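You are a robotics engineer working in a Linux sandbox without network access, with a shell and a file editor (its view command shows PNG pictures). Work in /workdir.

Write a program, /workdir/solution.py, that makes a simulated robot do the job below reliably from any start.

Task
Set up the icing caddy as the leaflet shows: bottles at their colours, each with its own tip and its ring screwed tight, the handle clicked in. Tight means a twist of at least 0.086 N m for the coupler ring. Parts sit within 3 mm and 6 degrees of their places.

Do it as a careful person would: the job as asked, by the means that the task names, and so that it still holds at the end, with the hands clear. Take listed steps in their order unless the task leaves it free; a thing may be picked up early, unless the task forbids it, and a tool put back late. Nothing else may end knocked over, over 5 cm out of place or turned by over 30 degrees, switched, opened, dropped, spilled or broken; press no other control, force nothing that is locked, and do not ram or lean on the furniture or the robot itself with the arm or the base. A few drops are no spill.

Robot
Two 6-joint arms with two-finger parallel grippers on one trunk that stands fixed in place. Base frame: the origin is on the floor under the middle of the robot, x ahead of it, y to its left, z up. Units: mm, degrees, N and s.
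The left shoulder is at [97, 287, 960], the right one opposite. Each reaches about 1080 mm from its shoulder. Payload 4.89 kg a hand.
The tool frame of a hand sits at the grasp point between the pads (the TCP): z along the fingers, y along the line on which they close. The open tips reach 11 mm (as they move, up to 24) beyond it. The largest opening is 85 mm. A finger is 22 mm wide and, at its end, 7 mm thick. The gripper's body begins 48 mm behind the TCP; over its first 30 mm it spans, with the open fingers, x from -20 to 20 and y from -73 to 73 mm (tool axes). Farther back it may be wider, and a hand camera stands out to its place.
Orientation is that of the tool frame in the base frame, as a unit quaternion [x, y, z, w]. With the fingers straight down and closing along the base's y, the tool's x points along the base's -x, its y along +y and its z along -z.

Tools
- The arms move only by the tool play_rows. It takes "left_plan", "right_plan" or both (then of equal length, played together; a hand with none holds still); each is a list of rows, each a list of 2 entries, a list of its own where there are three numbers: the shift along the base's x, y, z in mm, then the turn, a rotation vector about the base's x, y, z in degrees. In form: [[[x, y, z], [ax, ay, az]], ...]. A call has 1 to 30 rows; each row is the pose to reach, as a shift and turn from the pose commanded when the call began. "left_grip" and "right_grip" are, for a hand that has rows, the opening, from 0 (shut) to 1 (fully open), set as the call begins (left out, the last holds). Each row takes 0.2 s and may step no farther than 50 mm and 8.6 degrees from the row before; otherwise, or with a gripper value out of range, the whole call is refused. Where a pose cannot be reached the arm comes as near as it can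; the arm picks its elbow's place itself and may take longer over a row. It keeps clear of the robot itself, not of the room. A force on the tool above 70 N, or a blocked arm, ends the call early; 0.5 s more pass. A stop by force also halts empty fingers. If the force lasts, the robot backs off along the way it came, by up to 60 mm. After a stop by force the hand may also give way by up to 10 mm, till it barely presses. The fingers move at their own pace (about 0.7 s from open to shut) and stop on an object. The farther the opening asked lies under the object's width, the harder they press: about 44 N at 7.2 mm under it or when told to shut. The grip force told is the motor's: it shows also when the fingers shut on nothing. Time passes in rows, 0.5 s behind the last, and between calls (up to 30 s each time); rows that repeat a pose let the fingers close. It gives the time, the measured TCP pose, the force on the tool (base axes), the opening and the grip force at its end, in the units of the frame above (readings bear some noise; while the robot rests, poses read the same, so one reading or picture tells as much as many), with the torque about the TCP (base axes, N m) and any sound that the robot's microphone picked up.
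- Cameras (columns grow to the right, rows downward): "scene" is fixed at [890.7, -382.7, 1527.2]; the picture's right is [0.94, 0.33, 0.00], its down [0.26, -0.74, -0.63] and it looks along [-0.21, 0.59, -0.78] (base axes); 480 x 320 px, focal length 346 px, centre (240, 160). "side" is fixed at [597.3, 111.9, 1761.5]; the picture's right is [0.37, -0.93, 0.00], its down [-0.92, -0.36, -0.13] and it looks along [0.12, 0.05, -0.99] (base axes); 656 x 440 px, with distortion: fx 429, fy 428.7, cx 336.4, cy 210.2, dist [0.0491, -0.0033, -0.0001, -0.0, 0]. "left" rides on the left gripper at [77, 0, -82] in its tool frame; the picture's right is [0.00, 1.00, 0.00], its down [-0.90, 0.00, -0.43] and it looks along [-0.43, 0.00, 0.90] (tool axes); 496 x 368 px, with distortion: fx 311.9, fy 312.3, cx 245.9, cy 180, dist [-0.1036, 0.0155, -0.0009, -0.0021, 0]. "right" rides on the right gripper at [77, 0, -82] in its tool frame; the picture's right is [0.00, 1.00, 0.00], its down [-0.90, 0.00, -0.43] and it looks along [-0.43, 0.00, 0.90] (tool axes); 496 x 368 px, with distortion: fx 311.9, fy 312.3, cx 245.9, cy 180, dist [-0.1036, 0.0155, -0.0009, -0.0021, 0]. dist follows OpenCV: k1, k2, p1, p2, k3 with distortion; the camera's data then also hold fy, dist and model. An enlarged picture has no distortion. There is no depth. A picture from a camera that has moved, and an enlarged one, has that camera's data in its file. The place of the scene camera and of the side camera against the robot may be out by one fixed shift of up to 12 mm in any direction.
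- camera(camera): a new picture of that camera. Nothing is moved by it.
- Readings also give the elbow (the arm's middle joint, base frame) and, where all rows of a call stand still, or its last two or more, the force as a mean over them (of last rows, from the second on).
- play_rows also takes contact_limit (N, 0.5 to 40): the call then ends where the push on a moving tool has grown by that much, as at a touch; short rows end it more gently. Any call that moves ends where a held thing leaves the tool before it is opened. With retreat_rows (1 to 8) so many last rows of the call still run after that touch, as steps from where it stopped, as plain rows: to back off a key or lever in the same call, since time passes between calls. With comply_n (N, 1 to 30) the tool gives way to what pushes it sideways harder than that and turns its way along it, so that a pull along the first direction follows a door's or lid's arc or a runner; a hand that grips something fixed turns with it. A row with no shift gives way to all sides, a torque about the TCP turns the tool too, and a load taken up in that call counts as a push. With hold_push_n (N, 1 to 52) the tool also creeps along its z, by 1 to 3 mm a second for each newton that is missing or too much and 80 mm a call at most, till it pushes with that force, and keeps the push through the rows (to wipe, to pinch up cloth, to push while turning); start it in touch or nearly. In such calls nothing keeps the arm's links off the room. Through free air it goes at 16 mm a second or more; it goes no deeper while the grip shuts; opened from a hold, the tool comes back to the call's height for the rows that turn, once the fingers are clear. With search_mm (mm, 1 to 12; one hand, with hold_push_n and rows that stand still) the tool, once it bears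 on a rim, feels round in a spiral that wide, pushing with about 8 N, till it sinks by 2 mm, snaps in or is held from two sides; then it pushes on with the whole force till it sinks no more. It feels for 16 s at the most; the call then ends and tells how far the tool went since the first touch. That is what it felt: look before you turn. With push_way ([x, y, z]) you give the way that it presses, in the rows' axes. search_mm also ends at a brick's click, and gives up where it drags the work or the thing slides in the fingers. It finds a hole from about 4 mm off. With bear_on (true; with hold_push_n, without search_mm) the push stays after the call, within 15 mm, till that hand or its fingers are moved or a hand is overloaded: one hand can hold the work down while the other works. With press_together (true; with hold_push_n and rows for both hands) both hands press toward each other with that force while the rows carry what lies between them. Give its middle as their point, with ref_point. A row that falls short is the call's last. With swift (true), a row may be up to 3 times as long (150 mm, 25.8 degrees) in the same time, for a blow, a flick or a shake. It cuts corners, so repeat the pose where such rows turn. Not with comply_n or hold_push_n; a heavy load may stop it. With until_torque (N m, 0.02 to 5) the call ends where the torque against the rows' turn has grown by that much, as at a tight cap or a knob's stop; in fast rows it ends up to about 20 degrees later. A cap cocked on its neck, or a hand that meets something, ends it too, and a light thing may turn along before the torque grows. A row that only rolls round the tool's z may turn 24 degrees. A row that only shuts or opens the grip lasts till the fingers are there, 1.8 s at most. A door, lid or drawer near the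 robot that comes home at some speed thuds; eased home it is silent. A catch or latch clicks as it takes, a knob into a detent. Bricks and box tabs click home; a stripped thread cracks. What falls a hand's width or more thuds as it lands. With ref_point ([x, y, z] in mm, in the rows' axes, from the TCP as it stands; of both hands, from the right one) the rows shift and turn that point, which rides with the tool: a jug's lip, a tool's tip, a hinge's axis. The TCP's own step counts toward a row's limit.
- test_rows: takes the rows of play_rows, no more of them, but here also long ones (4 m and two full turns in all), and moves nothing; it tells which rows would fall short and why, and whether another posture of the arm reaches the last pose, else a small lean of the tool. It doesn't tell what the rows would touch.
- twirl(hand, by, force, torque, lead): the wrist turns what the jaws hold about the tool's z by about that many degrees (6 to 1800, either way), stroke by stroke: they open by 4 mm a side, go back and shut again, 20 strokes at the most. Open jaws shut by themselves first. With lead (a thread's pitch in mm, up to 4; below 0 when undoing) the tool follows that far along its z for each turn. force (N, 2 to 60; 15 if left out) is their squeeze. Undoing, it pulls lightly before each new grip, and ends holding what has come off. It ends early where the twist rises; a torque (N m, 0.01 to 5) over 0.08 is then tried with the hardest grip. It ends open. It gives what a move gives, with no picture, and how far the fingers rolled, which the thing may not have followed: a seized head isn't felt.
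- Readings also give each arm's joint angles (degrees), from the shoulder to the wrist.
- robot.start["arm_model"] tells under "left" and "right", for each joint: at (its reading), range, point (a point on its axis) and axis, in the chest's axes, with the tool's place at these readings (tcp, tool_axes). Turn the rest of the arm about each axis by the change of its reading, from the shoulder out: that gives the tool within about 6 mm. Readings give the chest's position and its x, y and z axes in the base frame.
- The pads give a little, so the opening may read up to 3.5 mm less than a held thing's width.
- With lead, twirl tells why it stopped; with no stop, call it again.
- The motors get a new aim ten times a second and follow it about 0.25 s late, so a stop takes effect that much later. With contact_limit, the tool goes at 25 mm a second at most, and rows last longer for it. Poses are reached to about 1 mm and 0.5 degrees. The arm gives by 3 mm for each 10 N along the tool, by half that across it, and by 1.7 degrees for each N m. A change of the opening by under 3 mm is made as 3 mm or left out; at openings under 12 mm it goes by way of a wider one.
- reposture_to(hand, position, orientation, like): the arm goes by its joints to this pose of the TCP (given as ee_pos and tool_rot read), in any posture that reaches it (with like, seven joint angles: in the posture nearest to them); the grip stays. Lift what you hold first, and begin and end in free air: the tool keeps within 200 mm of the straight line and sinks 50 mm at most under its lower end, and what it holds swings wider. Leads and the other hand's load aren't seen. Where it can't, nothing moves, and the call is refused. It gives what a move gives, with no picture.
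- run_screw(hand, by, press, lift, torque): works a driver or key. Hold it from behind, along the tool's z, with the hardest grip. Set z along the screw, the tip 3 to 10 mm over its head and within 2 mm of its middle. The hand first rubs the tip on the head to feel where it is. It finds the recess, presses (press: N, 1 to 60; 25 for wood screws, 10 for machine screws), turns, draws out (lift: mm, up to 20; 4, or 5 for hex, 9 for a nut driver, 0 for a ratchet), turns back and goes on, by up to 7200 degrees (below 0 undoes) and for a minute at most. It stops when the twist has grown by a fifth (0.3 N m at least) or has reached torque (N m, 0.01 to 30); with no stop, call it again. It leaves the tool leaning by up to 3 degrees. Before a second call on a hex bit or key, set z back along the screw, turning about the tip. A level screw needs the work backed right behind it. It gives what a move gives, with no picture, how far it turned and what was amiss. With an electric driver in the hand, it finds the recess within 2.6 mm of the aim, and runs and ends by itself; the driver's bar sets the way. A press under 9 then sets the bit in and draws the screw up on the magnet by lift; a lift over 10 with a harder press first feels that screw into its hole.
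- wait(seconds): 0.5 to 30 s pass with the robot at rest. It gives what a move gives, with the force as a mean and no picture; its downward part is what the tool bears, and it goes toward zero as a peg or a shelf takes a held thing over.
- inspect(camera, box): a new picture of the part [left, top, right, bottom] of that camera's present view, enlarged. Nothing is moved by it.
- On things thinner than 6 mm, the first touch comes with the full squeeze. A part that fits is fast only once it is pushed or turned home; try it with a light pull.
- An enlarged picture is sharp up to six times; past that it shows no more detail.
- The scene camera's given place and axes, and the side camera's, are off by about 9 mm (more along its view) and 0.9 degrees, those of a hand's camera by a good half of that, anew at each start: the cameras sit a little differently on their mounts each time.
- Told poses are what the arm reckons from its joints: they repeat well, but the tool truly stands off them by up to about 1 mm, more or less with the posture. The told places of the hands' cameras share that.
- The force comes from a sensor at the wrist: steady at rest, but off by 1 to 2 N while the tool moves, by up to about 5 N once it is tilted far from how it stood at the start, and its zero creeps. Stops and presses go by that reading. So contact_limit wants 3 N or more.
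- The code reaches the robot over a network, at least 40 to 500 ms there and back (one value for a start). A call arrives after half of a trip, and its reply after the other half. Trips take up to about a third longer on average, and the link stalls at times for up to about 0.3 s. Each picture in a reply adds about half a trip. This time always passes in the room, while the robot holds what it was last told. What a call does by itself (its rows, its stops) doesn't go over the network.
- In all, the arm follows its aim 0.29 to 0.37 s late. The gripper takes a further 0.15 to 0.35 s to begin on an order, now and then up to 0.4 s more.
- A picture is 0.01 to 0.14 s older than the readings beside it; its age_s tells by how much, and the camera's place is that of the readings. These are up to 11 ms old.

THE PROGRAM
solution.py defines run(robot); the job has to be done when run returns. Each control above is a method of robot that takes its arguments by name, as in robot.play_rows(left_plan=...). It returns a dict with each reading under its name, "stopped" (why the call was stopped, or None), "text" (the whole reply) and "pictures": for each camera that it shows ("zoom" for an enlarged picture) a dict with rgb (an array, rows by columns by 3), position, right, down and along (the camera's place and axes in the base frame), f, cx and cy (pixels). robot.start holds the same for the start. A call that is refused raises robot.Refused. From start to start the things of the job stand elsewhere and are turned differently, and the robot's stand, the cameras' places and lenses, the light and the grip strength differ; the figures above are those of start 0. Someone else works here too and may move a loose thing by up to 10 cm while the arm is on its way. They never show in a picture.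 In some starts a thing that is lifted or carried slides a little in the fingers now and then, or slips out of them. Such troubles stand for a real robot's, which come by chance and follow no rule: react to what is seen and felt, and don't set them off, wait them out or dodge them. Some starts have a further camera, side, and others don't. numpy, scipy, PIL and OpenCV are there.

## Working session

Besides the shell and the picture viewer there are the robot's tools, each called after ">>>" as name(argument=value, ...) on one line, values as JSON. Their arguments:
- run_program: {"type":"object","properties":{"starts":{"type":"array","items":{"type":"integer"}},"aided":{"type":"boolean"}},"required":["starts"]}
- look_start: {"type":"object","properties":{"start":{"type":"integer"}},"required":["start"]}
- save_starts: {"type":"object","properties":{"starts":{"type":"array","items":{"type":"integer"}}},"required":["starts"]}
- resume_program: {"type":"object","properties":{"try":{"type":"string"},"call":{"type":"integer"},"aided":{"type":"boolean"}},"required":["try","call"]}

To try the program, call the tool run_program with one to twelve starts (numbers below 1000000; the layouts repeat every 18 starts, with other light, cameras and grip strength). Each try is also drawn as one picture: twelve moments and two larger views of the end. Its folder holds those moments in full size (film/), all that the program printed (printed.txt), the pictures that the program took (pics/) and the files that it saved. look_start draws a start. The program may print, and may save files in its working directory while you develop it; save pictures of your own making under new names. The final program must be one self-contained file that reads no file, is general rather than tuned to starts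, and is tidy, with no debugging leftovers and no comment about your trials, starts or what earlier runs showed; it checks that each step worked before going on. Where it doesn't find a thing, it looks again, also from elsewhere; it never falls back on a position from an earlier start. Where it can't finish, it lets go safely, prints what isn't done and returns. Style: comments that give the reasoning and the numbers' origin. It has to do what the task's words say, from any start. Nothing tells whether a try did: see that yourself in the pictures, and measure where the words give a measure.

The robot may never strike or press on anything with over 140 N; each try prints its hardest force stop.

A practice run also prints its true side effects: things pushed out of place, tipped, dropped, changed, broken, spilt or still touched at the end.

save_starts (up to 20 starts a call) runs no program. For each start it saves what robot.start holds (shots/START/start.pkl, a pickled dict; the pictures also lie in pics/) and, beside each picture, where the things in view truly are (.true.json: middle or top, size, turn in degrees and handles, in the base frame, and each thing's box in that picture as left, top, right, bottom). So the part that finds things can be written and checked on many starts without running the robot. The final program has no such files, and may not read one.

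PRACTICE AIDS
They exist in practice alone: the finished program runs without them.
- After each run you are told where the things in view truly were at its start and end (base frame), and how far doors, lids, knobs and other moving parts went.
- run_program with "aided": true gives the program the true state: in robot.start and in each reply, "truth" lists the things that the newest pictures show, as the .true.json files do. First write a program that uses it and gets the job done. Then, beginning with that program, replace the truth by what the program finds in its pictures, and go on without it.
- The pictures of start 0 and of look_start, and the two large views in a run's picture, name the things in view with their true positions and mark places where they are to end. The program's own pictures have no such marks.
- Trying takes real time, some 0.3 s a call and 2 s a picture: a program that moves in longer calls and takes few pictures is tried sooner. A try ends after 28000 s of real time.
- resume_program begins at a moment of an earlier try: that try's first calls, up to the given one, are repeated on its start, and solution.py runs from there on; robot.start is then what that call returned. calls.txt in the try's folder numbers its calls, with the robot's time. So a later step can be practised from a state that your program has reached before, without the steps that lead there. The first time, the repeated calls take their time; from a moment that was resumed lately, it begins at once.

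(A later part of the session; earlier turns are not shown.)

>>> run_program(starts=[0,1,2,3,4,6], aided=true)

```text
start 0: the program ran to its end; ended at 1082 s after 453 calls; force stops 0; side effects: none; picture: runs/017_start0/film.png
truly, at the start (base frame, mm): pink icing bottle middle [739.0, 322.0, 785.0], turned -54.0 degrees; silver icing tip middle [941.0, -16.0, 767.0], turned -35.0 degrees; green icing bottle middle [731.0, 402.0, 785.0], turned -45.0 degrees; gold icing tip middle [884.0, -117.0, 757.0], turned 41.0 degrees; blue icing bottle middle [954.0, 318.0, 785.0], turned -95.0 degrees; black icing tip middle [971.0, 83.0, 747.0], turned -106.0 degrees; coupler ring middle [672.0, -6.0, 748.0], turned -88.0 degrees; coupler ring middle [707.0, 48.0, 748.0], turned -90.0 degrees; coupler ring middle [704.0, -101.0, 748.0], turned 177.0 degrees; caddy handle middle [863.0, 487.0, 819.0], turned 1.0 degrees; glass storage jar middle [419.0, 661.0, 1030.0], turned 9.0 degrees; golden syrup bottle middle [278.0, 633.0, 1031.0], turned -1.0 degrees; tape spool middle [808.0, -372.0, 825.0], turned 155.0 degrees; empty core middle [808.0, -372.0, 824.0], turned 108.0 degrees
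truly, at the end (base frame, mm): pink icing bottle middle [836.0, 266.0, 797.0], turned -91.0 degrees; silver icing tip middle [836.0, 266.0, 851.0], turned -39.0 degrees; green icing bottle middle [836.0, 200.0, 797.0], turned 180.0 degrees; gold icing tip middle [836.0, 200.0, 851.0], turned 82.0 degrees; blue icing bottle middle [836.0, 134.0, 797.0], turned -90.0 degrees; black icing tip middle [971.0, 83.0, 747.0], turned -106.0 degrees; coupler ring middle [672.0, -6.0, 748.0], turned -88.0 degrees; coupler ring middle [707.0, 48.0, 748.0], turned -90.0 degrees; coupler ring middle [704.0, -101.0, 748.0], turned 177.0 degrees; caddy handle middle [863.0, 487.0, 819.0], turned 1.0 degrees; glass storage jar middle [419.0, 661.0, 1030.0], turned 9.0 degrees
[231] Setback: the gold tip isn't where it was.
[330] Setback: no hand can get at the black tip.
[388] Setback: no hand can get at the black tip.
[452] Setback: no hand can get at the black tip.
[513] Setback: no hand can get at the black tip.
[574] Setback: no hand can get at the black tip.
[636] Setback: no hand can get at the black tip.
[698] Setback: no hand can get at the black tip.
[760] Setback: no hand can get at the black tip.
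[822] Setback: no hand can get at the black tip.
[883] Setback: no hand can get at the black tip.
[944] Setback: no hand can get at the black tip.
[1005] Setback: no hand can get at the black tip.
[1067] Setback: no hand can get at the black tip.
[1082] Not done: black tip, blue ring, pink ring, green ring, handle.

start 1: the program ran to its end; ended at 1710 s after 732 calls; force stops 0; side effects: none; picture: runs/017_start1/film.png
truly, at the start (base frame, mm): pink icing bottle middle [846.0, 372.0, 785.0], turned 104.0 degrees; silver icing tip middle [973.0, 75.0, 757.0], turned 96.0 degrees; green icing bottle middle [747.0, 357.0, 785.0], turned -132.0 degrees; gold icing tip middle [1017.0, -40.0, 757.0], turned -146.0 degrees; blue icing bottle middle [946.0, 310.0, 785.0], turned 79.0 degrees; black icing tip middle [925.0, 161.0, 757.0], turned -38.0 degrees; coupler ring middle [785.0, 7.0, 748.0], turned -118.0 degrees; coupler ring middle [704.0, 29.0, 748.0], turned -10.0 degrees; coupler ring middle [667.0, -81.0, 748.0], turned -114.0 degrees; caddy handle middle [824.0, 447.0, 819.0], turned 2.0 degrees; glass storage jar middle [419.0, 661.0, 1030.0], turned 9.0 degrees; golden syrup bottle middle [278.0, 633.0, 1031.0], turned -1.0 degrees; nozzle stand middle [856.0, -25.0, 751.0], turned -90.0 degrees; tape spool middle [808.0, -372.0, 825.0], turned 155.0 degrees; empty core middle [808.0, -372.0, 824.0], turned 108.0 degrees; wide tape dispenser middle [776.0, -389.0, 797.0], turned -90.0 degrees
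truly, at the end (base frame, mm): pink icing bottle middle [840.0, 266.0, 797.0], turned -7.0 degrees; silver icing tip middle [839.0, 266.0, 851.0], turned 80.0 degrees; green icing bottle middle [833.0, 200.0, 797.0], turned 174.0 degrees; gold icing tip middle [832.0, 201.0, 851.0], turned 69.0 degrees; blue icing bottle middle [826.0, 135.0, 797.0], turned 83.0 degrees; black icing tip middle [825.0, 136.0, 851.0], turned -79.0 degrees; coupler ring middle [826.0, 135.0, 830.0], turned 179.0 degrees; coupler ring middle [840.0, 266.0, 830.0], turned 23.0 degrees; coupler ring middle [833.0, 200.0, 830.0], turned -65.0 degrees; caddy handle middle [803.0, 380.0, 766.0], turned 4.0 degrees; glass storage jar middle [419.0, 661.0, 1030.0], turned 9.0 degrees; golden syrup bottle middle [278.0, 633.0, 1031.0], turned -1.0 degrees
[194] Setback: the pink bottle didn't go into its place.
[364] Setback: the pink bottle didn't go into its place.
[554] Setback: the black tip isn't where it was.
[799] Setback: the left arm was stopped: stopped in row 8 (left hand): the held thing left the tool; the commanded pose is now the measured one.
[1330] Setback: the handle didn't go into its place.
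[1379] Setback: the rest isn't in sight.
[1420] Setback: the rest isn't in sight.
[1459] Setback: the rest isn't in sight.
[1498] Setback: the rest isn't in sight.
[1539] Setback: the rest isn't in sight.
[1578] Setback: the handle isn't in sight.
[1621] Setback: the rest isn't in sight.
[1661] Setback: the rest isn't in sight.
[1700] Setback: the rest isn't in sight.
[1709] Not done: handle.

start 2: the program ran to its end; ended at 1170 s after 449 calls; force stops 0; side effects: none; picture: runs/017_start2/film.png
truly, at the start (base frame, mm): pink icing bottle middle [766.0, 373.0, 785.0], turned -60.0 degrees; silver icing tip middle [728.0, 66.0, 757.0], turned -107.0 degrees; green icing bottle middle [788.0, 476.0, 785.0], turned -70.0 degrees; gold icing tip middle [982.0, -26.0, 748.0], turned 51.0 degrees; blue icing bottle middle [982.0, 451.0, 785.0], turned -63.0 degrees; black icing tip middle [945.0, 100.0, 767.0], turned 155.0 degrees; coupler ring middle [758.0, 248.0, 748.0], turned 155.0 degrees; coupler ring middle [754.0, 170.0, 748.0], turned 175.0 degrees; coupler ring middle [793.0, 3.0, 748.0], turned -142.0 degrees; caddy handle middle [867.0, 579.0, 819.0], turned -5.0 degrees; glass storage jar middle [469.0, 761.0, 1030.0], turned 9.0 degrees; golden syrup bottle middle [328.0, 733.0, 1031.0], turned -1.0 degrees
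truly, at the end (base frame, mm): pink icing bottle middle [886.0, 366.0, 797.0], turned -90.0 degrees; silver icing tip middle [886.0, 366.0, 851.0], turned -91.0 degrees; green icing bottle middle [886.0, 300.0, 797.0], turned 0.0 degrees; gold icing tip middle [982.0, -26.0, 748.0], turned 51.0 degrees; blue icing bottle middle [886.0, 233.0, 797.0], turned -90.0 degrees; black icing tip middle [886.0, 233.0, 851.0], turned 178.0 degrees; coupler ring middle [758.0, 248.0, 748.0], turned 155.0 degrees; coupler ring middle [754.0, 170.0, 748.0], turned 175.0 degrees; coupler ring middle [793.0, 3.0, 748.0], turned -142.0 degrees; caddy handle middle [867.0, 579.0, 819.0], turned -5.0 degrees; golden syrup bottle middle [328.0, 733.0, 1031.0], turned -1.0 degrees; glass storage jar middle [469.0, 761.0, 1030.0], turned 9.0 degrees
[284] Setback: no hand can get at the gold tip.
[348] Setback: no hand can get at the gold tip.
[417] Setback: no hand can get at the gold tip.
[483] Setback: no hand can get at the gold tip.
[550] Setback: no hand can get at the gold tip.
[618] Setback: no hand can get at the gold tip.
[684] Setback: no hand can get at the gold tip.
[753] Setback: no hand can get at the gold tip.
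[821] Setback: no hand can get at the gold tip.
[888] Setback: no hand can get at the gold tip.
[956] Setback: no hand can get at the gold tip.
[1020] Setback: no hand can get at the gold tip.
[1087] Setback: no hand can get at the gold tip.
[1154] Setback: no hand can get at the gold tip.
[1170] Not done: gold tip, blue ring, pink ring, green ring, handle.

start 3: the program ran to its end; ended at 1104 s after 503 calls; force stops 0; side effects: none; picture: runs/017_start3/film.png
truly, at the start (base frame, mm): pink icing bottle middle [825.0, 374.0, 785.0], turned -2.0 degrees; silver icing tip middle [987.0, -42.0, 767.0], turned -86.0 degrees; green icing bottle middle [823.0, 201.0, 785.0], turned -173.0 degrees; gold icing tip middle [921.0, -132.0, 757.0], turned -44.0 degrees; blue icing bottle middle [965.0, 385.0, 785.0], turned -48.0 degrees; black icing tip middle [983.0, 8.0, 767.0], turned -86.0 degrees; coupler ring middle [846.0, 73.0, 748.0], turned -100.0 degrees; coupler ring middle [882.0, -21.0, 748.0], turned -72.0 degrees; coupler ring middle [781.0, -80.0, 748.0], turned -165.0 degrees; caddy handle middle [966.0, 473.0, 819.0], turned 2.0 degrees; golden syrup bottle middle [378.0, 633.0, 1031.0], turned -1.0 degrees; glass storage jar middle [519.0, 661.0, 1030.0], turned 9.0 degrees; lid middle [519.0, 661.0, 1115.0], turned 9.0 degrees
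truly, at the end (base frame, mm): pink icing bottle middle [936.0, 265.0, 797.0], turned -90.0 degrees; silver icing tip middle [937.0, 265.0, 851.0], turned -49.0 degrees; green icing bottle middle [937.0, 199.0, 797.0], turned 90.0 degrees; gold icing tip middle [937.0, 199.0, 851.0], turned 129.0 degrees; blue icing bottle middle [898.0, 121.0, 825.0], turned -90.0 degrees; black icing tip middle [899.0, 121.0, 879.0], turned -73.0 degrees; coupler ring middle [846.0, 73.0, 748.0], turned -100.0 degrees; coupler ring middle [898.0, 121.0, 859.0], turned 166.0 degrees; coupler ring middle [781.0, -80.0, 748.0], turned -165.0 degrees; caddy handle middle [966.0, 473.0, 819.0], turned 2.0 degrees; golden syrup bottle middle [378.0, 633.0, 1031.0], turned -1.0 degrees; lid middle [519.0, 661.0, 1115.0], turned 9.0 degrees; glass storage jar middle [519.0, 661.0, 1030.0], turned 9.0 degrees
[295] Setback: the left arm was stopped: stopped in row 8 (left hand): the held thing left the tool; the commanded pose is now the measured one.
[494] Setback: the blue bottle isn't where it was.
[543] Setback: the blue ring isn't where it was.
[594] Setback: the blue ring isn't where it was.
[643] Setback: the blue ring isn't where it was.
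[692] Setback: the blue ring isn't where it was.
[743] Setback: the blue ring isn't where it was.
[794] Setback: the blue ring isn't where it was.
[844] Setback: the blue ring isn't where it was.
[896] Setback: the blue ring isn't where it was.
[945] Setback: the blue ring isn't where it was.
[993] Setback: the blue ring isn't where it was.
[1045] Setback: the blue ring isn't where it was.
[1096] Setback: the blue ring isn't where it was.
[1104] Not done: blue ring, pink ring, green ring, handle.

start 4: the program ran to its end; ended at 1295 s after 487 calls; force stops 0; side effects: none; picture: runs/017_start4/film.png
truly, at the start (base frame, mm): pink icing bottle middle [859.0, 442.0, 785.0], turned -115.0 degrees; silver icing tip middle [844.0, 25.0, 767.0], turned -93.0 degrees; green icing bottle middle [678.0, 342.0, 785.0], turned 125.0 degrees; gold icing tip middle [928.0, 12.0, 757.0], turned 25.0 degrees; blue icing bottle middle [1030.0, 441.0, 785.0], turned 154.0 degrees; black icing tip middle [908.0, 180.0, 757.0], turned 11.0 degrees; coupler ring middle [686.0, 122.0, 748.0], turned -82.0 degrees; coupler ring middle [742.0, 33.0, 748.0], turned 21.0 degrees; coupler ring middle [666.0, -23.0, 748.0], turned 56.0 degrees; caddy handle middle [809.0, 531.0, 819.0], turned 5.0 degrees; glass storage jar middle [419.0, 711.0, 1030.0], turned 9.0 degrees; lid middle [419.0, 711.0, 1115.0], turned 9.0 degrees; golden syrup bottle middle [278.0, 683.0, 1031.0], turned -1.0 degrees; second golden syrup bottle flip lid middle [278.0, 682.0, 1119.0], turned to -0.0 degrees (shut 0.0, open 150.0); handle rest middle [809.0, 531.0, 757.0], turned -85.0 degrees; nozzle stand middle [844.0, 25.0, 751.0], turned -93.0 degrees
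truly, at the end (base frame, mm): pink icing bottle middle [837.0, 316.0, 797.0], turned 180.0 degrees; silver icing tip middle [844.0, 25.0, 767.0], turned -93.0 degrees; green icing bottle middle [837.0, 250.0, 797.0], turned 0.0 degrees; gold icing tip middle [928.0, 12.0, 757.0], turned 25.0 degrees; blue icing bottle middle [1030.0, 441.0, 785.0], turned 154.0 degrees; black icing tip middle [908.0, 180.0, 757.0], turned 11.0 degrees; coupler ring middle [686.0, 122.0, 748.0], turned -82.0 degrees; coupler ring middle [742.0, 33.0, 748.0], turned 21.0 degrees; coupler ring middle [666.0, -23.0, 748.0], turned 56.0 degrees; caddy handle middle [809.0, 531.0, 819.0], turned 5.0 degrees; lid middle [419.0, 711.0, 1115.0], turned 9.0 degrees; glass storage jar middle [419.0, 711.0, 1030.0], turned 9.0 degrees; second golden syrup bottle flip lid middle [278.0, 682.0, 1119.0], turned to -0.0 degrees (shut 0.0, open 150.0); golden syrup bottle middle [278.0, 683.0, 1031.0], turned -1.0 degrees
truly, parts that move: second golden syrup bottle flip lid turns from 0 (shut) to 150 (open) degrees: -0 at the start, -0 to -0 on the way, -0 at the end
[174] Setback: no hand can get at the blue bottle.
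[258] Setback: no hand can get at the blue bottle.
[342] Setback: no hand can get at the blue bottle.
[427] Setback: no hand can get at the blue bottle.
[513] Setback: no hand can get at the blue bottle.
[598] Setback: no hand can get at the blue bottle.
[685] Setback: no hand can get at the blue bottle.
[769] Setback: no hand can get at the blue bottle.
[856] Setback: no hand can get at the blue bottle.
[942] Setback: no hand can get at the blue bottle.
[1028] Setback: no hand can get at the blue bottle.
[1113] Setback: no hand can get at the blue bottle.
[1198] Setback: no hand can get at the blue bottle.
[1282] Setback: no hand can get at the blue bottle.
[1294] Not done: blue bottle, black tip, silver tip, gold tip, blue ring, pink ring, green ring, handle.

start 6: the program crashed; ended at 1073 s after 548 calls; force stops 0; side effects: none; picture: runs/017_start6/film.png
truly, at the start (base frame, mm): pink icing bottle middle [708.0, 430.0, 785.0], turned 87.0 degrees; silver icing tip middle [856.0, 25.0, 767.0], turned -90.0 degrees; green icing bottle middle [743.0, 333.0, 785.0], turned -173.0 degrees; gold icing tip middle [800.0, -60.0, 757.0], turned 78.0 degrees; blue icing bottle middle [785.0, 439.0, 785.0], turned -25.0 degrees; black icing tip middle [759.0, 173.0, 757.0], turned 85.0 degrees; coupler ring middle [701.0, 177.0, 748.0], turned -42.0 degrees; coupler ring middle [712.0, 41.0, 748.0], turned -125.0 degrees; coupler ring middle [742.0, -55.0, 748.0], turned 136.0 degrees; caddy handle middle [799.0, 532.0, 819.0], turned -2.0 degrees; golden syrup bottle middle [278.0, 683.0, 1031.0], turned -1.0 degrees; glass storage jar middle [419.0, 711.0, 1030.0], turned 9.0 degrees
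truly, at the end (base frame, mm): pink icing bottle middle [837.0, 316.0, 797.0], turned 90.0 degrees; silver icing tip middle [856.0, 25.0, 767.0], turned -90.0 degrees; green icing bottle middle [836.0, 250.0, 797.0], turned 90.0 degrees; gold icing tip middle [836.0, 250.0, 851.0], turned 47.0 degrees; blue icing bottle middle [836.0, 185.0, 797.0], turned 0.0 degrees; black icing tip middle [836.0, 185.0, 851.0], turned 84.0 degrees; coupler ring middle [701.0, 177.0, 748.0], turned -42.0 degrees; coupler ring middle [712.0, 41.0, 748.0], turned -125.0 degrees; coupler ring middle [742.0, -55.0, 748.0], turned 136.0 degrees; caddy handle middle [799.0, 532.0, 819.0], turned -2.0 degrees; tape spool middle [808.0, -322.0, 825.0], turned 155.0 degrees; empty core middle [808.0, -322.0, 824.0], turned 108.0 degrees; wide tape dispenser middle [776.0, -339.0, 797.0], turned -90.0 degrees; tape spool middle [808.0, -400.0, 825.0], turned 155.0 degrees; empty core middle [808.0, -400.0, 824.0], turned 108.0 degrees; tape spool middle [808.0, -478.0, 825.0], turned 156.0 degrees
[170] Setback: the blue bottle didn't go into its place.
[356] Setback: the blue bottle didn't go into its place.
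[656] Setback: the silver tip isn't in sight.
[739] Setback: the silver tip isn't in sight.
[806] Setback: no hand can get at the silver tip.
[898] Setback: the silver tip isn't in sight.
[984] Setback: the silver tip isn't in sight.
[1054] Setback: the left arm fell short of its aim.
[1057] Setback: the left arm fell short of its aim.
[1059] Setback: the left arm fell short of its aim.
[1062] Setback: the left arm fell short of its aim.
[1065] Setback: the left arm fell short of its aim.
[1067] Setback: the left arm fell short of its aim.
[1070] Setback: the left arm fell short of its aim.
Traceback (most recent call last):
  File "solution.py", line 1623, in run
    _old_run(_Robot(robot))
    ~~~~~~~~^^^^^^^^^^^^^^^
  File "solution.py", line 1531, in run
    job.bench.park(arm)
    ~~~~~~~~~~~~~~^^^^^
  File "solution.py", line 1139, in park
    self.fly(arm, PARKED[arm.side])
    ~~~~~~~~^^^^^^^^^^^^^^^^^^^^^^^
  File "solution.py", line 1143, in fly
    self.rise(arm)
    ~~~~~~~~~^^^^^
  File "solution.py", line 1135, in rise
    arm.go(list(self.tucked_in(arm, between(arm.pose, shift(0, 0, height) @ arm.pose, 30))))
    ~~~~~~^^^^^^^^^^^^^^^^^^^^^^^^^^^^^^^^^^^^^^^^^^^^^^^^^^^^^^^^^^^^^^^^^^^^^^^^^^^^^^^^^^
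  File "solution.py", line 870, in go
    raise Setback(f"the {self.side} arm fell short of its aim")
<run_path>.Setback: the left arm fell short of its aim
```

```bash
cd /workdir && grep -E "TAKE|in hand|>>>|lowered|left the tool|survey|SCREW|heard" runs/017_start1/log.txt | cut -c1-220 | head -75
```

```text
[80] survey 1 level 741.5 wall 543 mount [-0.5  2.3  8.6] cpu 19
[80] TAKE blue bottle left cost 1.4 open 60 lean 6 yaw -10 -> lean 6 yaw 0 [836.9 134.7 753.5]
[96]   in hand blue bottle d [-1.9  0.   2.4] turn 0.9 m 0.36->0.42 w 40.7 g 19.1 #8 TRUE d [-0.7 -1.3  1. ] tilt 0 (believed 0)
[102]   in hand blue bottle d [ 0.2  0.  -0.1] turn 0.2 m 0.47->0.47 w 40.7 g 19.0 #9 TRUE d [ 0.6 -0.7  1.6] tilt 0 (believed 0)
[115]   lowered -0.5
[119] TAKE pink bottle left cost 2.8 open 60 lean 12 yaw 104 -> lean 12 yaw 0 [836.5 266.8 753.7]
[138]   in hand pink bottle d [-2.1  0.   2.4] turn 0.8 m 0.29->0.34 w 41.1 g 19.8 #13 TRUE d [0.6 0.5 0.8] tilt 0 (believed 0)
[146]   in hand pink bottle d [ 1.  -0.   3.3] turn 1.2 m 0.16->0.46 w 40.7 g 18.9 #14 TRUE d [ 0.5 -0.9  4.7] tilt 1 (believed 0)
[159]   lowered 3.1
[162]   in hand pink bottle d [ 1.1 -0.   3.2] turn 1.0 m 0.18->0.44 w 40.7 g 19.0 #16 TRUE d [ 1.3 -0.9  4.8] tilt 0 (believed 0)
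[175]   lowered 3.1
[179]   in hand pink bottle d [0.9 0.  3.5] turn 1.2 m 0.17->0.45 w 40.7 g 18.7 #18 TRUE d [ 0.5 -1.4  4.4] tilt 1 (believed 0)
[191]   lowered 3.1
[194] >>> Setback: the pink bottle didn't go into its place.
[199]   in hand pink bottle d [1.4 0.  2.8] turn 0.9 m 0.19->0.46 w 40.7 g 18.7 #20 TRUE d [1.5 0.7 4. ] tilt 0 (believed 0)
[208]   lowered 3.5
[291] survey 2 level 741.5 wall 543 mount [-0.5  2.3  8.6] cpu 38
[291] TAKE pink bottle left cost 2.8 open 60 lean 12 yaw 104 -> lean 12 yaw 0 [836.8 266.8 753.5]
[309]   in hand pink bottle d [-1.9 -0.   2.5] turn 0.7 m 0.26->0.35 w 40.7 g 19.4 #28 TRUE d [0.4 0.4 0.9] tilt 0 (believed 0)
[317]   in hand pink bottle d [0.9 0.  3.9] turn 0.9 m 0.18->0.45 w 40.7 g 19.1 #29 TRUE d [ 0.9 -1.1  4.6] tilt 0 (believed 0)
[329]   lowered 3.7
[333]   in hand pink bottle d [0.8 0.  4. ] turn 1.1 m 0.17->0.45 w 40.7 g 18.5 #31 TRUE d [ 0.7 -0.9  5.3] tilt 1 (believed 0)
[346]   lowered 4.0
[350]   in hand pink bottle d [0.9 0.  4. ] turn 1.0 m 0.17->0.46 w 40.7 g 19.4 #33 TRUE d [ 0.7 -0.8  4.7] tilt 0 (believed 0)
[362]   lowered 3.6
[364] >>> Setback: the pink bottle didn't go into its place.
[369]   in hand pink bottle d [ 1.9 -0.   6.4] turn 0.9 m 0.15->0.43 w 40.7 g 19.2 #35 TRUE d [2.2 0.7 7.3] tilt 0 (believed 0)
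[378]   lowered 6.8
[461] survey 3 level 741.4 wall 543 mount [-0.5  2.3  8.6] cpu 58
[461] TAKE pink bottle left cost 2.7 open 60 lean 12 yaw 104 -> lean 12 yaw 0 [836.8 266.9 753.4]
[484]   in hand pink bottle d [-1.8  0.   1.4] turn -0.2 m 0.30->0.36 w 40.7 g 19.4 #43 TRUE d [0.7 0.4 0.7] tilt 0 (believed 0)
[492]   in hand pink bottle d [-0.2  0.   1.1] turn 1.4 m 0.40->0.47 w 40.7 g 18.4 #44 TRUE d [ 0.  -1.1  1.5] tilt 0 (believed 0)
[505]   lowered 0.2
[509] TAKE green bottle left cost 2.5 open 60 lean 12 yaw -42 -> lean 12 yaw -90 [836.8 201.  753.2]
[525]   in hand green bottle d [-1.6 -0.   1.5] turn -0.9 m 0.32->0.39 w 41.1 g 19.4 #48 TRUE d [-0.7 -1.7  0.7] tilt 0 (believed 0)
[532]   in hand green bottle d [0.  0.  0.5] turn 0.5 m 0.37->0.38 w 41.1 g 19.0 #49 TRUE d [-1.1 -0.8  1.6] tilt 0 (believed 0)
[545]   lowered 0.5
[549] TAKE black tip left cost 8.1 open 32 lean 0 yaw -150 -> lean 0 yaw -16 [837.4 134.7 835.2]
[554] >>> Setback: the black tip isn't where it was.
[634] survey 4 level 741.6 wall 543 mount [-0.5  2.3  8.6] cpu 75
[634] TAKE black tip left cost 6.1 open 32 lean 12 yaw 15 -> lean 12 yaw -16 [837.3 134.6 835.6]
[650]   in hand black tip d [ 0.6 -0.   0.1] turn 3.1 m 0.51->0.51 w 16.7 g 18.1 #60 TRUE d [ 1.6 -0.5  1.4] tilt 0 (believed 0)
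[656]   in hand black tip d [ 0.  -0.  -0.1] turn -0.3 m 0.49->0.49 w 16.7 g 18.3 #61 TRUE d [ 0.7 -1.1  1.3] tilt 0 (believed 0)
[667]   lowered 0.1
[671] TAKE silver tip left cost 6.3 open 32 lean 20 yaw 0 -> lean 20 yaw -15 [837.  267.5 835.4]
[685]   in hand silver tip d [ 1.8 -0.  -1.2] turn 1.6 m 0.39->0.39 w 16.7 g 18.4 #66 TRUE d [ 1.7 -1.5  1.2] tilt 0 (believed 0)
[692]   in hand silver tip d [ 0.2  0.  -0.1] turn 0.2 m 0.41->0.42 w 16.7 g 18.7 #67 TRUE d [ 0.7 -1.8  1.6] tilt 1 (believed 0)
[702]   lowered 0.0
[729] TAKE gold tip right cost 21.5 open 32 lean 50 yaw 165 -> lean 50 yaw -45 [670.  136.  741.6]
[748]   in hand gold tip d [-0.5 -0.   1. ] turn 0.1 m 0.27->0.29 w 14.7 g 19.0 #72 TRUE d [-0.5 -0.3  2. ] tilt 0 (believed 0)
[760]   in hand gold tip d [-0.6 -0.   2.4] turn -0.6 m 0.15->0.26 w 14.3 g 18.8 #73 TRUE d [-0.7  0.   3.3] tilt 1 (believed 0)
[770]   lowered 1.5
[774] TAKE gold tip left cost 5.5 open 32 lean 6 yaw -15 -> lean 6 yaw -44 [836.8 201.  835.4]
[797]   in hand gold tip d [-0.   0.   0.6] turn -0.7 m 0.22->0.23 w 17.2 g 18.5 #75 TRUE d [ 0.8 -0.8  1.7] tilt 0 (believed 0)
[799]     l [672.2 137.4 834.5] F [ 1.3 -0.5 -0.8] Tz 0.0 w 11.7 g 0.0 | stopped in row 8 (left hand): the held thing left the tool; the commanded pose is now the measured one 
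[799] >>> Setback: the left arm was stopped: stopped in row 8 (left hand): the held thing left the tool; the commanded pose is now the measured one.
[856] survey 5 level 741.2 wall 543 mount [-0.5  2.3  8.6] cpu 92
[856] TAKE gold tip left cost 10.0 open 32 lean 49 yaw -72 -> lean 50 yaw 1 [837.  201.  835.2]
[877]   in hand gold tip d [ 2.5 -0.  -3.2] turn 3.2 m 0.29->0.30 w 16.1 g 18.0 #79 TRUE d [-2.5 -0.3 -0.3] tilt 100 (believed 100)
[885]   in hand gold tip d [ 0.3 -0.  -0.3] turn 1.3 m 0.43->0.41 w 16.1 g 17.7 #80 TRUE d [ 0.7 -1.5 -0.1] tilt 0 (believed 0)
[896]   lowered -1.2
[900] TAKE blue ring left cost 5.7 open 52 lean 6 yaw 15 -> lean 6 yaw -29 [837.9 134.7 828.7]
[917]   in hand blue ring d [ 0.2  0.  -0.2] turn -0.1 m 0.46->0.46 w 33.2 g 18.7 #85 TRUE d [ 1.6 -0.4  0.5] tilt 0 (believed 0)
[924]   in hand blue ring d [ 0.1  0.  -0.1] turn 0.1 m 0.41->0.41 w 33.2 g 18.3 #86 TRUE d [ 0.6 -0.8  1.4] tilt 0 (believed 0)
[939]   lowered -0.3
[943] SCREW blue ring
[1020] TAKE pink ring left cost 5.5 open 52 lean 6 yaw -15 -> lean 6 yaw 42 [837.1 267.9 828.5]
[1036]   in hand pink ring d [ 0.1  0.  -0.1] turn -0.2 m 0.46->0.46 w 33.7 g 18.5 #95 TRUE d [ 0.8 -0.8  0.8] tilt 0 (believed 0)
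[1044]   in hand pink ring d [ 0.2 -0.  -0.1] turn 0.3 m 0.49->0.49 w 33.7 g 18.3 #96 TRUE d [ 1.4 -0.9  1.1] tilt 0 (believed 0)
[1059]   lowered 0.5
[1063] SCREW pink ring
[1144] TAKE green ring left cost 5.6 open 52 lean 6 yaw -30 -> lean 6 yaw 44 [836.5 201.1 828.1]
[1160]   in hand green ring d [-0.8  0.   0.7] turn -1.4 m 0.38->0.38 w 33.7 g 18.9 #105 TRUE d [ 0.2 -1.3  0.7] tilt 0 (believed 0)
[1169]   in hand green ring d [ 1.2 -0.  -1.1] turn 1.6 m 0.49->0.51 w 33.7 g 18.5 #106 TRUE d [ 0.8 -0.4  1.6] tilt 0 (believed 0)
[1185]   lowered 0.1
```

```bash
cd /workdir && grep -E "TAKE|in hand|>>>|lowered|left the tool|survey|SCREW|heard" runs/017_start3/log.txt | cut -c1-220 | head -38; echo; grep -E "TAKE|in hand|>>>|lowered|left the tool|survey|SCREW|heard" runs/017_start6/log.txt | cut -c1-220 | head -50
```

```text
[81] survey 1 level 739.2 wall 570 mount [-9.1  0.8  8.7] cpu 20
[81] TAKE blue bottle left cost 2.0 open 60 lean 12 yaw 43 -> lean 12 yaw 0 [936.  134.4 751.2]
[101]   in hand blue bottle d [-1.2 -0.   1. ] turn 0.7 m 0.32->0.41 w 40.9 g 31.5 #8 TRUE d [ 0.5 -0.2 -1.4] tilt 0 (believed 0)
[107]   in hand blue bottle d [-0.3  0.   0.7] turn 0.4 m 0.46->0.46 w 40.9 g 31.3 #9 TRUE d [ 0.2 -0.1 -1.4] tilt 0 (believed 0)
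[120]   lowered -1.1
[125] TAKE pink bottle left cost 2.2 open 60 lean 6 yaw 88 -> lean 6 yaw 0 [936.  266.3 752.4]
[142]   in hand pink bottle d [-1.8 -0.   1.6] turn 2.4 m 0.37->0.39 w 41.2 g 31.5 #13 TRUE d [ 0.7  0.5 -1.3] tilt 0 (believed 0)
[149]   in hand pink bottle d [ 0.6 -0.   0.5] turn -1.0 m 0.36->0.41 w 40.9 g 31.5 #14 TRUE d [ 0.1 -0.5 -0.7] tilt 1 (believed 1)
[162]   lowered -0.4
[165] TAKE green bottle left cost 2.7 open 60 lean 12 yaw 7 -> lean 12 yaw -90 [936.2 200.2 751.7]
[180]   in hand green bottle d [-1.1 -0.   1.7] turn 1.9 m 0.37->0.41 w 40.9 g 31.3 #18 TRUE d [-0.1 -0.2 -1.2] tilt 0 (believed 0)
[188]   in hand green bottle d [ 0.6 -0.  -0.9] turn -0.6 m 0.44->0.42 w 40.9 g 31.8 #19 TRUE d [-0.5 -0.4 -1. ] tilt 1 (believed 0)
[200]   lowered -0.2
[204] TAKE black tip left cost 10.8 open 32 lean 30 yaw -11 -> lean 30 yaw 0 [935.7 134.8 833.5]
[220]   in hand black tip d [ 1.7  0.  -2. ] turn 2.6 m 0.49->0.53 w 16.4 g 20.8 #23 TRUE d [ 0.7 -0.4 -1.2] tilt 0 (believed 0)
[226]   in hand black tip d [ 1.2  0.  -1.3] turn 9.1 m 0.53->0.52 w 16.4 g 20.7 #24 TRUE d [ 0.4  0.  -0.8] tilt 0 (believed 0)
[234]   lowered -1.0
[238] TAKE silver tip left cost 11.3 open 32 lean 30 yaw -26 -> lean 30 yaw 1 [936.1 265.8 834.3]
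[253]   in hand silver tip d [-0.3 -0.  -0.4] turn -0.3 m 0.35->0.47 w 16.7 g 19.5 #29 TRUE d [ 0.7 -0.4 -1.3] tilt 0 (believed 0)
[259]   in hand silver tip d [ 2.7 -0.  -1.8] turn 6.4 m 0.40->0.47 w 16.7 g 19.2 #30 TRUE d [ 0.5 -0.8 -0. ] tilt 1 (believed 0)
[270]   lowered 0.3
[274] TAKE gold tip left cost 6.9 open 32 lean 30 yaw -30 -> lean 30 yaw -14 [936.5 200.9 833.7]
[292]   in hand gold tip d [ 1.5 -0.  -2.1] turn 2.0 m 0.31->0.39 w 16.4 g 20.1 #35 TRUE d [ 0.2 -0.5 -1. ] tilt 0 (believed 0)
[295]     l [ 912.1 -126.3  834. ] F [0.1 1.1 0.9] Tz -0.05 w 11.5 g 0.0 | stopped in row 8 (left hand): the held thing left the tool; the commanded pose is now the measured one 
[295] >>> Setback: the left arm was stopped: stopped in row 8 (left hand): the held thing left the tool; the commanded pose is now the measured one.
[354] survey 2 level 739.2 wall 570 mount [-9.1  0.8  8.7] cpu 35
[354] TAKE gold tip left cost 16.0 open 32 lean 49 yaw -165 -> lean 50 yaw 1 [936.2 200.8 833.2]
[370]   in hand gold tip d [ 1.4 -0.  -0.9] turn 5.6 m 0.22->0.21 w 16.0 g 21.2 #39 TRUE d [-0.   0.5 -0.5] tilt 100 (believed 100)
[381]   in hand gold tip d [ 3.2  0.  -2.9] turn 1.6 m 0.15->0.36 w 16.0 g 21.1 #40 TRUE d [ 1.2 -0.3 -0.6] tilt 1 (believed 0)
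[392]   lowered 0.5
[396] TAKE blue ring left cost 5.8 open 52 lean 12 yaw -15 -> lean 12 yaw 15 [936.2 134.4 826.9]
[410]   in hand blue ring d [-0.4 -0.  -0.7] turn -0.0 m 0.23->0.43 w 34.0 g 29.2 #45 TRUE d [-0.5 -0.6 -1.2] tilt 0 (believed 0)
[415]   in hand blue ring d [ 0.2  0.  -0.2] turn 0.1 m 0.45->0.45 w 34.0 g 29.3 #46 TRUE d [-0.3 -0.8 -0.7] tilt 0 (believed 0)
[430]   lowered -0.6
[434] SCREW blue ring
[494] >>> Setback: the blue bottle isn't where it was.
[500]     l [ 687.4  270.8 1079.7] F [ 0.2 -0.1  0.3] Tz -0.01 w 85.1 g 0.1 |  ['heard: thud']
[532] survey 3 level 739.1 wall 570 mount [-9.1  0.8  8.7] cpu 44

[107] survey 1 level 739.6 wall 628 mount [-1.4 -0.6  1.9] cpu 20
[107] TAKE blue bottle left cost 1.7 open 60 lean 6 yaw -24 -> lean 6 yaw 0 [835.7 184.3 751.6]
[122]   in hand blue bottle d [-2.6 -0.   4. ] turn 1.4 m 0.36->0.39 w 40.7 g 25.6 #16 TRUE d [-0.1  0.1 -0.9] tilt 0 (believed 0)
[127]   in hand blue bottle d [0.7 0.  2.3] turn -0.2 m 0.34->0.50 w 40.7 g 24.6 #17 TRUE d [-0.7 -0.3  4. ] tilt 0 (believed 0)
[139]   lowered 3.3
[142]   in hand blue bottle d [0.6 0.  2.4] turn -0.3 m 0.35->0.49 w 40.7 g 25.1 #19 TRUE d [-0.4  0.3  3.6] tilt 0 (believed 0)
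[153]   lowered 3.4
[157]   in hand blue bottle d [0.3 0.  2.8] turn -0.3 m 0.34->0.47 w 40.7 g 25.2 #21 TRUE d [-0.6 -0.4  4. ] tilt 0 (believed 0)
[168]   lowered 3.9
[170] >>> Setback: the blue bottle didn't go into its place.
[173]   in hand blue bottle d [0.1 0.  2.6] turn -0.1 m 0.25->0.38 w 40.7 g 25.5 #23 TRUE d [-0.5  0.2  3.5] tilt 0 (believed 0)
[182]   lowered 4.1
[293] survey 2 level 739.7 wall 628 mount [-1.4 -0.6  1.9] cpu 38
[293] TAKE blue bottle left cost 1.7 open 60 lean 6 yaw -24 -> lean 6 yaw 0 [835.8 184.2 751.7]
[310]   in hand blue bottle d [-2.3  0.   2.3] turn -0.0 m 0.37->0.41 w 40.7 g 25.2 #39 TRUE d [-0.7  0.2 -0.9] tilt 0 (believed 0)
[316]   in hand blue bottle d [-0.3 -0.  11.7] turn 1.7 m 0.15->0.48 w 40.3 g 30.0 #40 TRUE d [-1.3 -0.4 11.3] tilt 1 (believed 0)
[326]   lowered 10.8
[330]   in hand blue bottle d [-0.1  0.  11.4] turn 1.5 m 0.15->0.50 w 40.7 g 25.3 #42 TRUE d [-0.9 -0.  10.6] tilt 1 (believed 0)
[340]   lowered 10.9
[343]   in hand blue bottle d [-0.1 -0.  11.3] turn 1.4 m 0.15->0.49 w 40.7 g 25.5 #44 TRUE d [-1.3 -0.7 10.7] tilt 0 (believed 0)
[354]   lowered 10.9
[356] >>> Setback: the blue bottle didn't go into its place.
[359]   in hand blue bottle d [-0.6  0.  12.1] turn 1.5 m 0.13->0.40 w 40.7 g 25.0 #46 TRUE d [-1.  -0.5 11.2] tilt 0 (believed 0)
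[366]   lowered 11.4
[476] survey 3 level 739.7 wall 628 mount [-1.4 -0.6  1.9] cpu 58
[476] TAKE blue bottle left cost 1.7 open 60 lean 6 yaw -23 -> lean 6 yaw 0 [835.7 184.4 751.7]
[493]   in hand blue bottle d [-1.7  0.   2.3] turn 1.6 m 0.40->0.43 w 40.7 g 25.1 #62 TRUE d [ 0.   0.5 -0.8] tilt 0 (believed 0)
[498]   in hand blue bottle d [ 0.3 -0.   0. ] turn -0.3 m 0.49->0.50 w 40.7 g 25.2 #63 TRUE d [-0.  -0.3 -0.6] tilt 1 (believed 0)
[510]   lowered 0.0
[513] TAKE pink bottle left cost 1.6 open 60 lean 6 yaw -3 -> lean 6 yaw -0 [835.8 316.3 751.8]
[528]   in hand pink bottle d [-2.5  0.   4.1] turn 1.4 m 0.42->0.40 w 40.7 g 25.6 #67 TRUE d [-0.3 -0.2 -0.9] tilt 0 (believed 0)
[534]   in hand pink bottle d [ 1.   0.  -1.7] turn -0.1 m 0.43->0.47 w 40.7 g 25.1 #68 TRUE d [ 0.1 -0.6 -0.2] tilt 0 (believed 0)
[545]   lowered -0.1
[549] TAKE green bottle left cost 1.9 open 60 lean 0 yaw 6 -> lean 0 yaw -90 [836.  250.  751.7]
[563]   in hand green bottle d [-2.6  0.   3.6] turn 1.6 m 0.33->0.36 w 40.7 g 25.2 #72 TRUE d [-0.7 -0.  -0.8] tilt 0 (believed 0)
[570]   in hand green bottle d [ 0.5  0.  -0.4] turn -0.3 m 0.37->0.38 w 40.7 g 25.8 #73 TRUE d [-0.4 -0.2 -0.5] tilt 0 (believed 0)
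[582]   lowered 0.2
[585] TAKE black tip left cost 5.3 open 32 lean 12 yaw 0 -> lean 12 yaw -2 [836.2 184.3 833.6]
[603]   in hand black tip d [ 0.9  0.  -0.9] turn -0.0 m 0.49->0.46 w 17.0 g 24.7 #77 TRUE d [ 0.   0.  -0.3] tilt 0 (believed 0)
[607]   in hand black tip d [-0.7 -0.   0.7] turn 2.4 m 0.52->0.54 w 17.0 g 24.0 #78 TRUE d [-0.  -0.5  0.2] tilt 0 (believed 0)
[617]   lowered -0.3
[620] TAKE gold tip left cost 5.5 open 32 lean 12 yaw 0 -> lean 12 yaw -29 [836.4 250.  834. ]
[637]   in hand gold tip d [ 0.5 -0.   0.2] turn 0.7 m 0.25->0.26 w 16.6 g 24.6 #83 TRUE d [ 0.4 -0.  -0.4] tilt 0 (believed 1)
[643]   in hand gold tip d [ 0.7 -0.  -0.8] turn -0.4 m 0.26->0.27 w 16.6 g 24.5 #84 TRUE d [ 0.1 -0.3 -0. ] tilt 1 (believed 0)
[653]   lowered 0.3
[656] >>> Setback: the silver tip isn't in sight.
[739] survey 4 level 739.9 wall 628 mount [-1.4 -0.6  1.9] cpu 74
[739] >>> Setback: the silver tip isn't in sight.
[806] survey 5 level 739.9 wall 628 mount [-1.4 -0.6  1.9] cpu 87
[806] >>> Setback: no hand can get at the silver tip.
```

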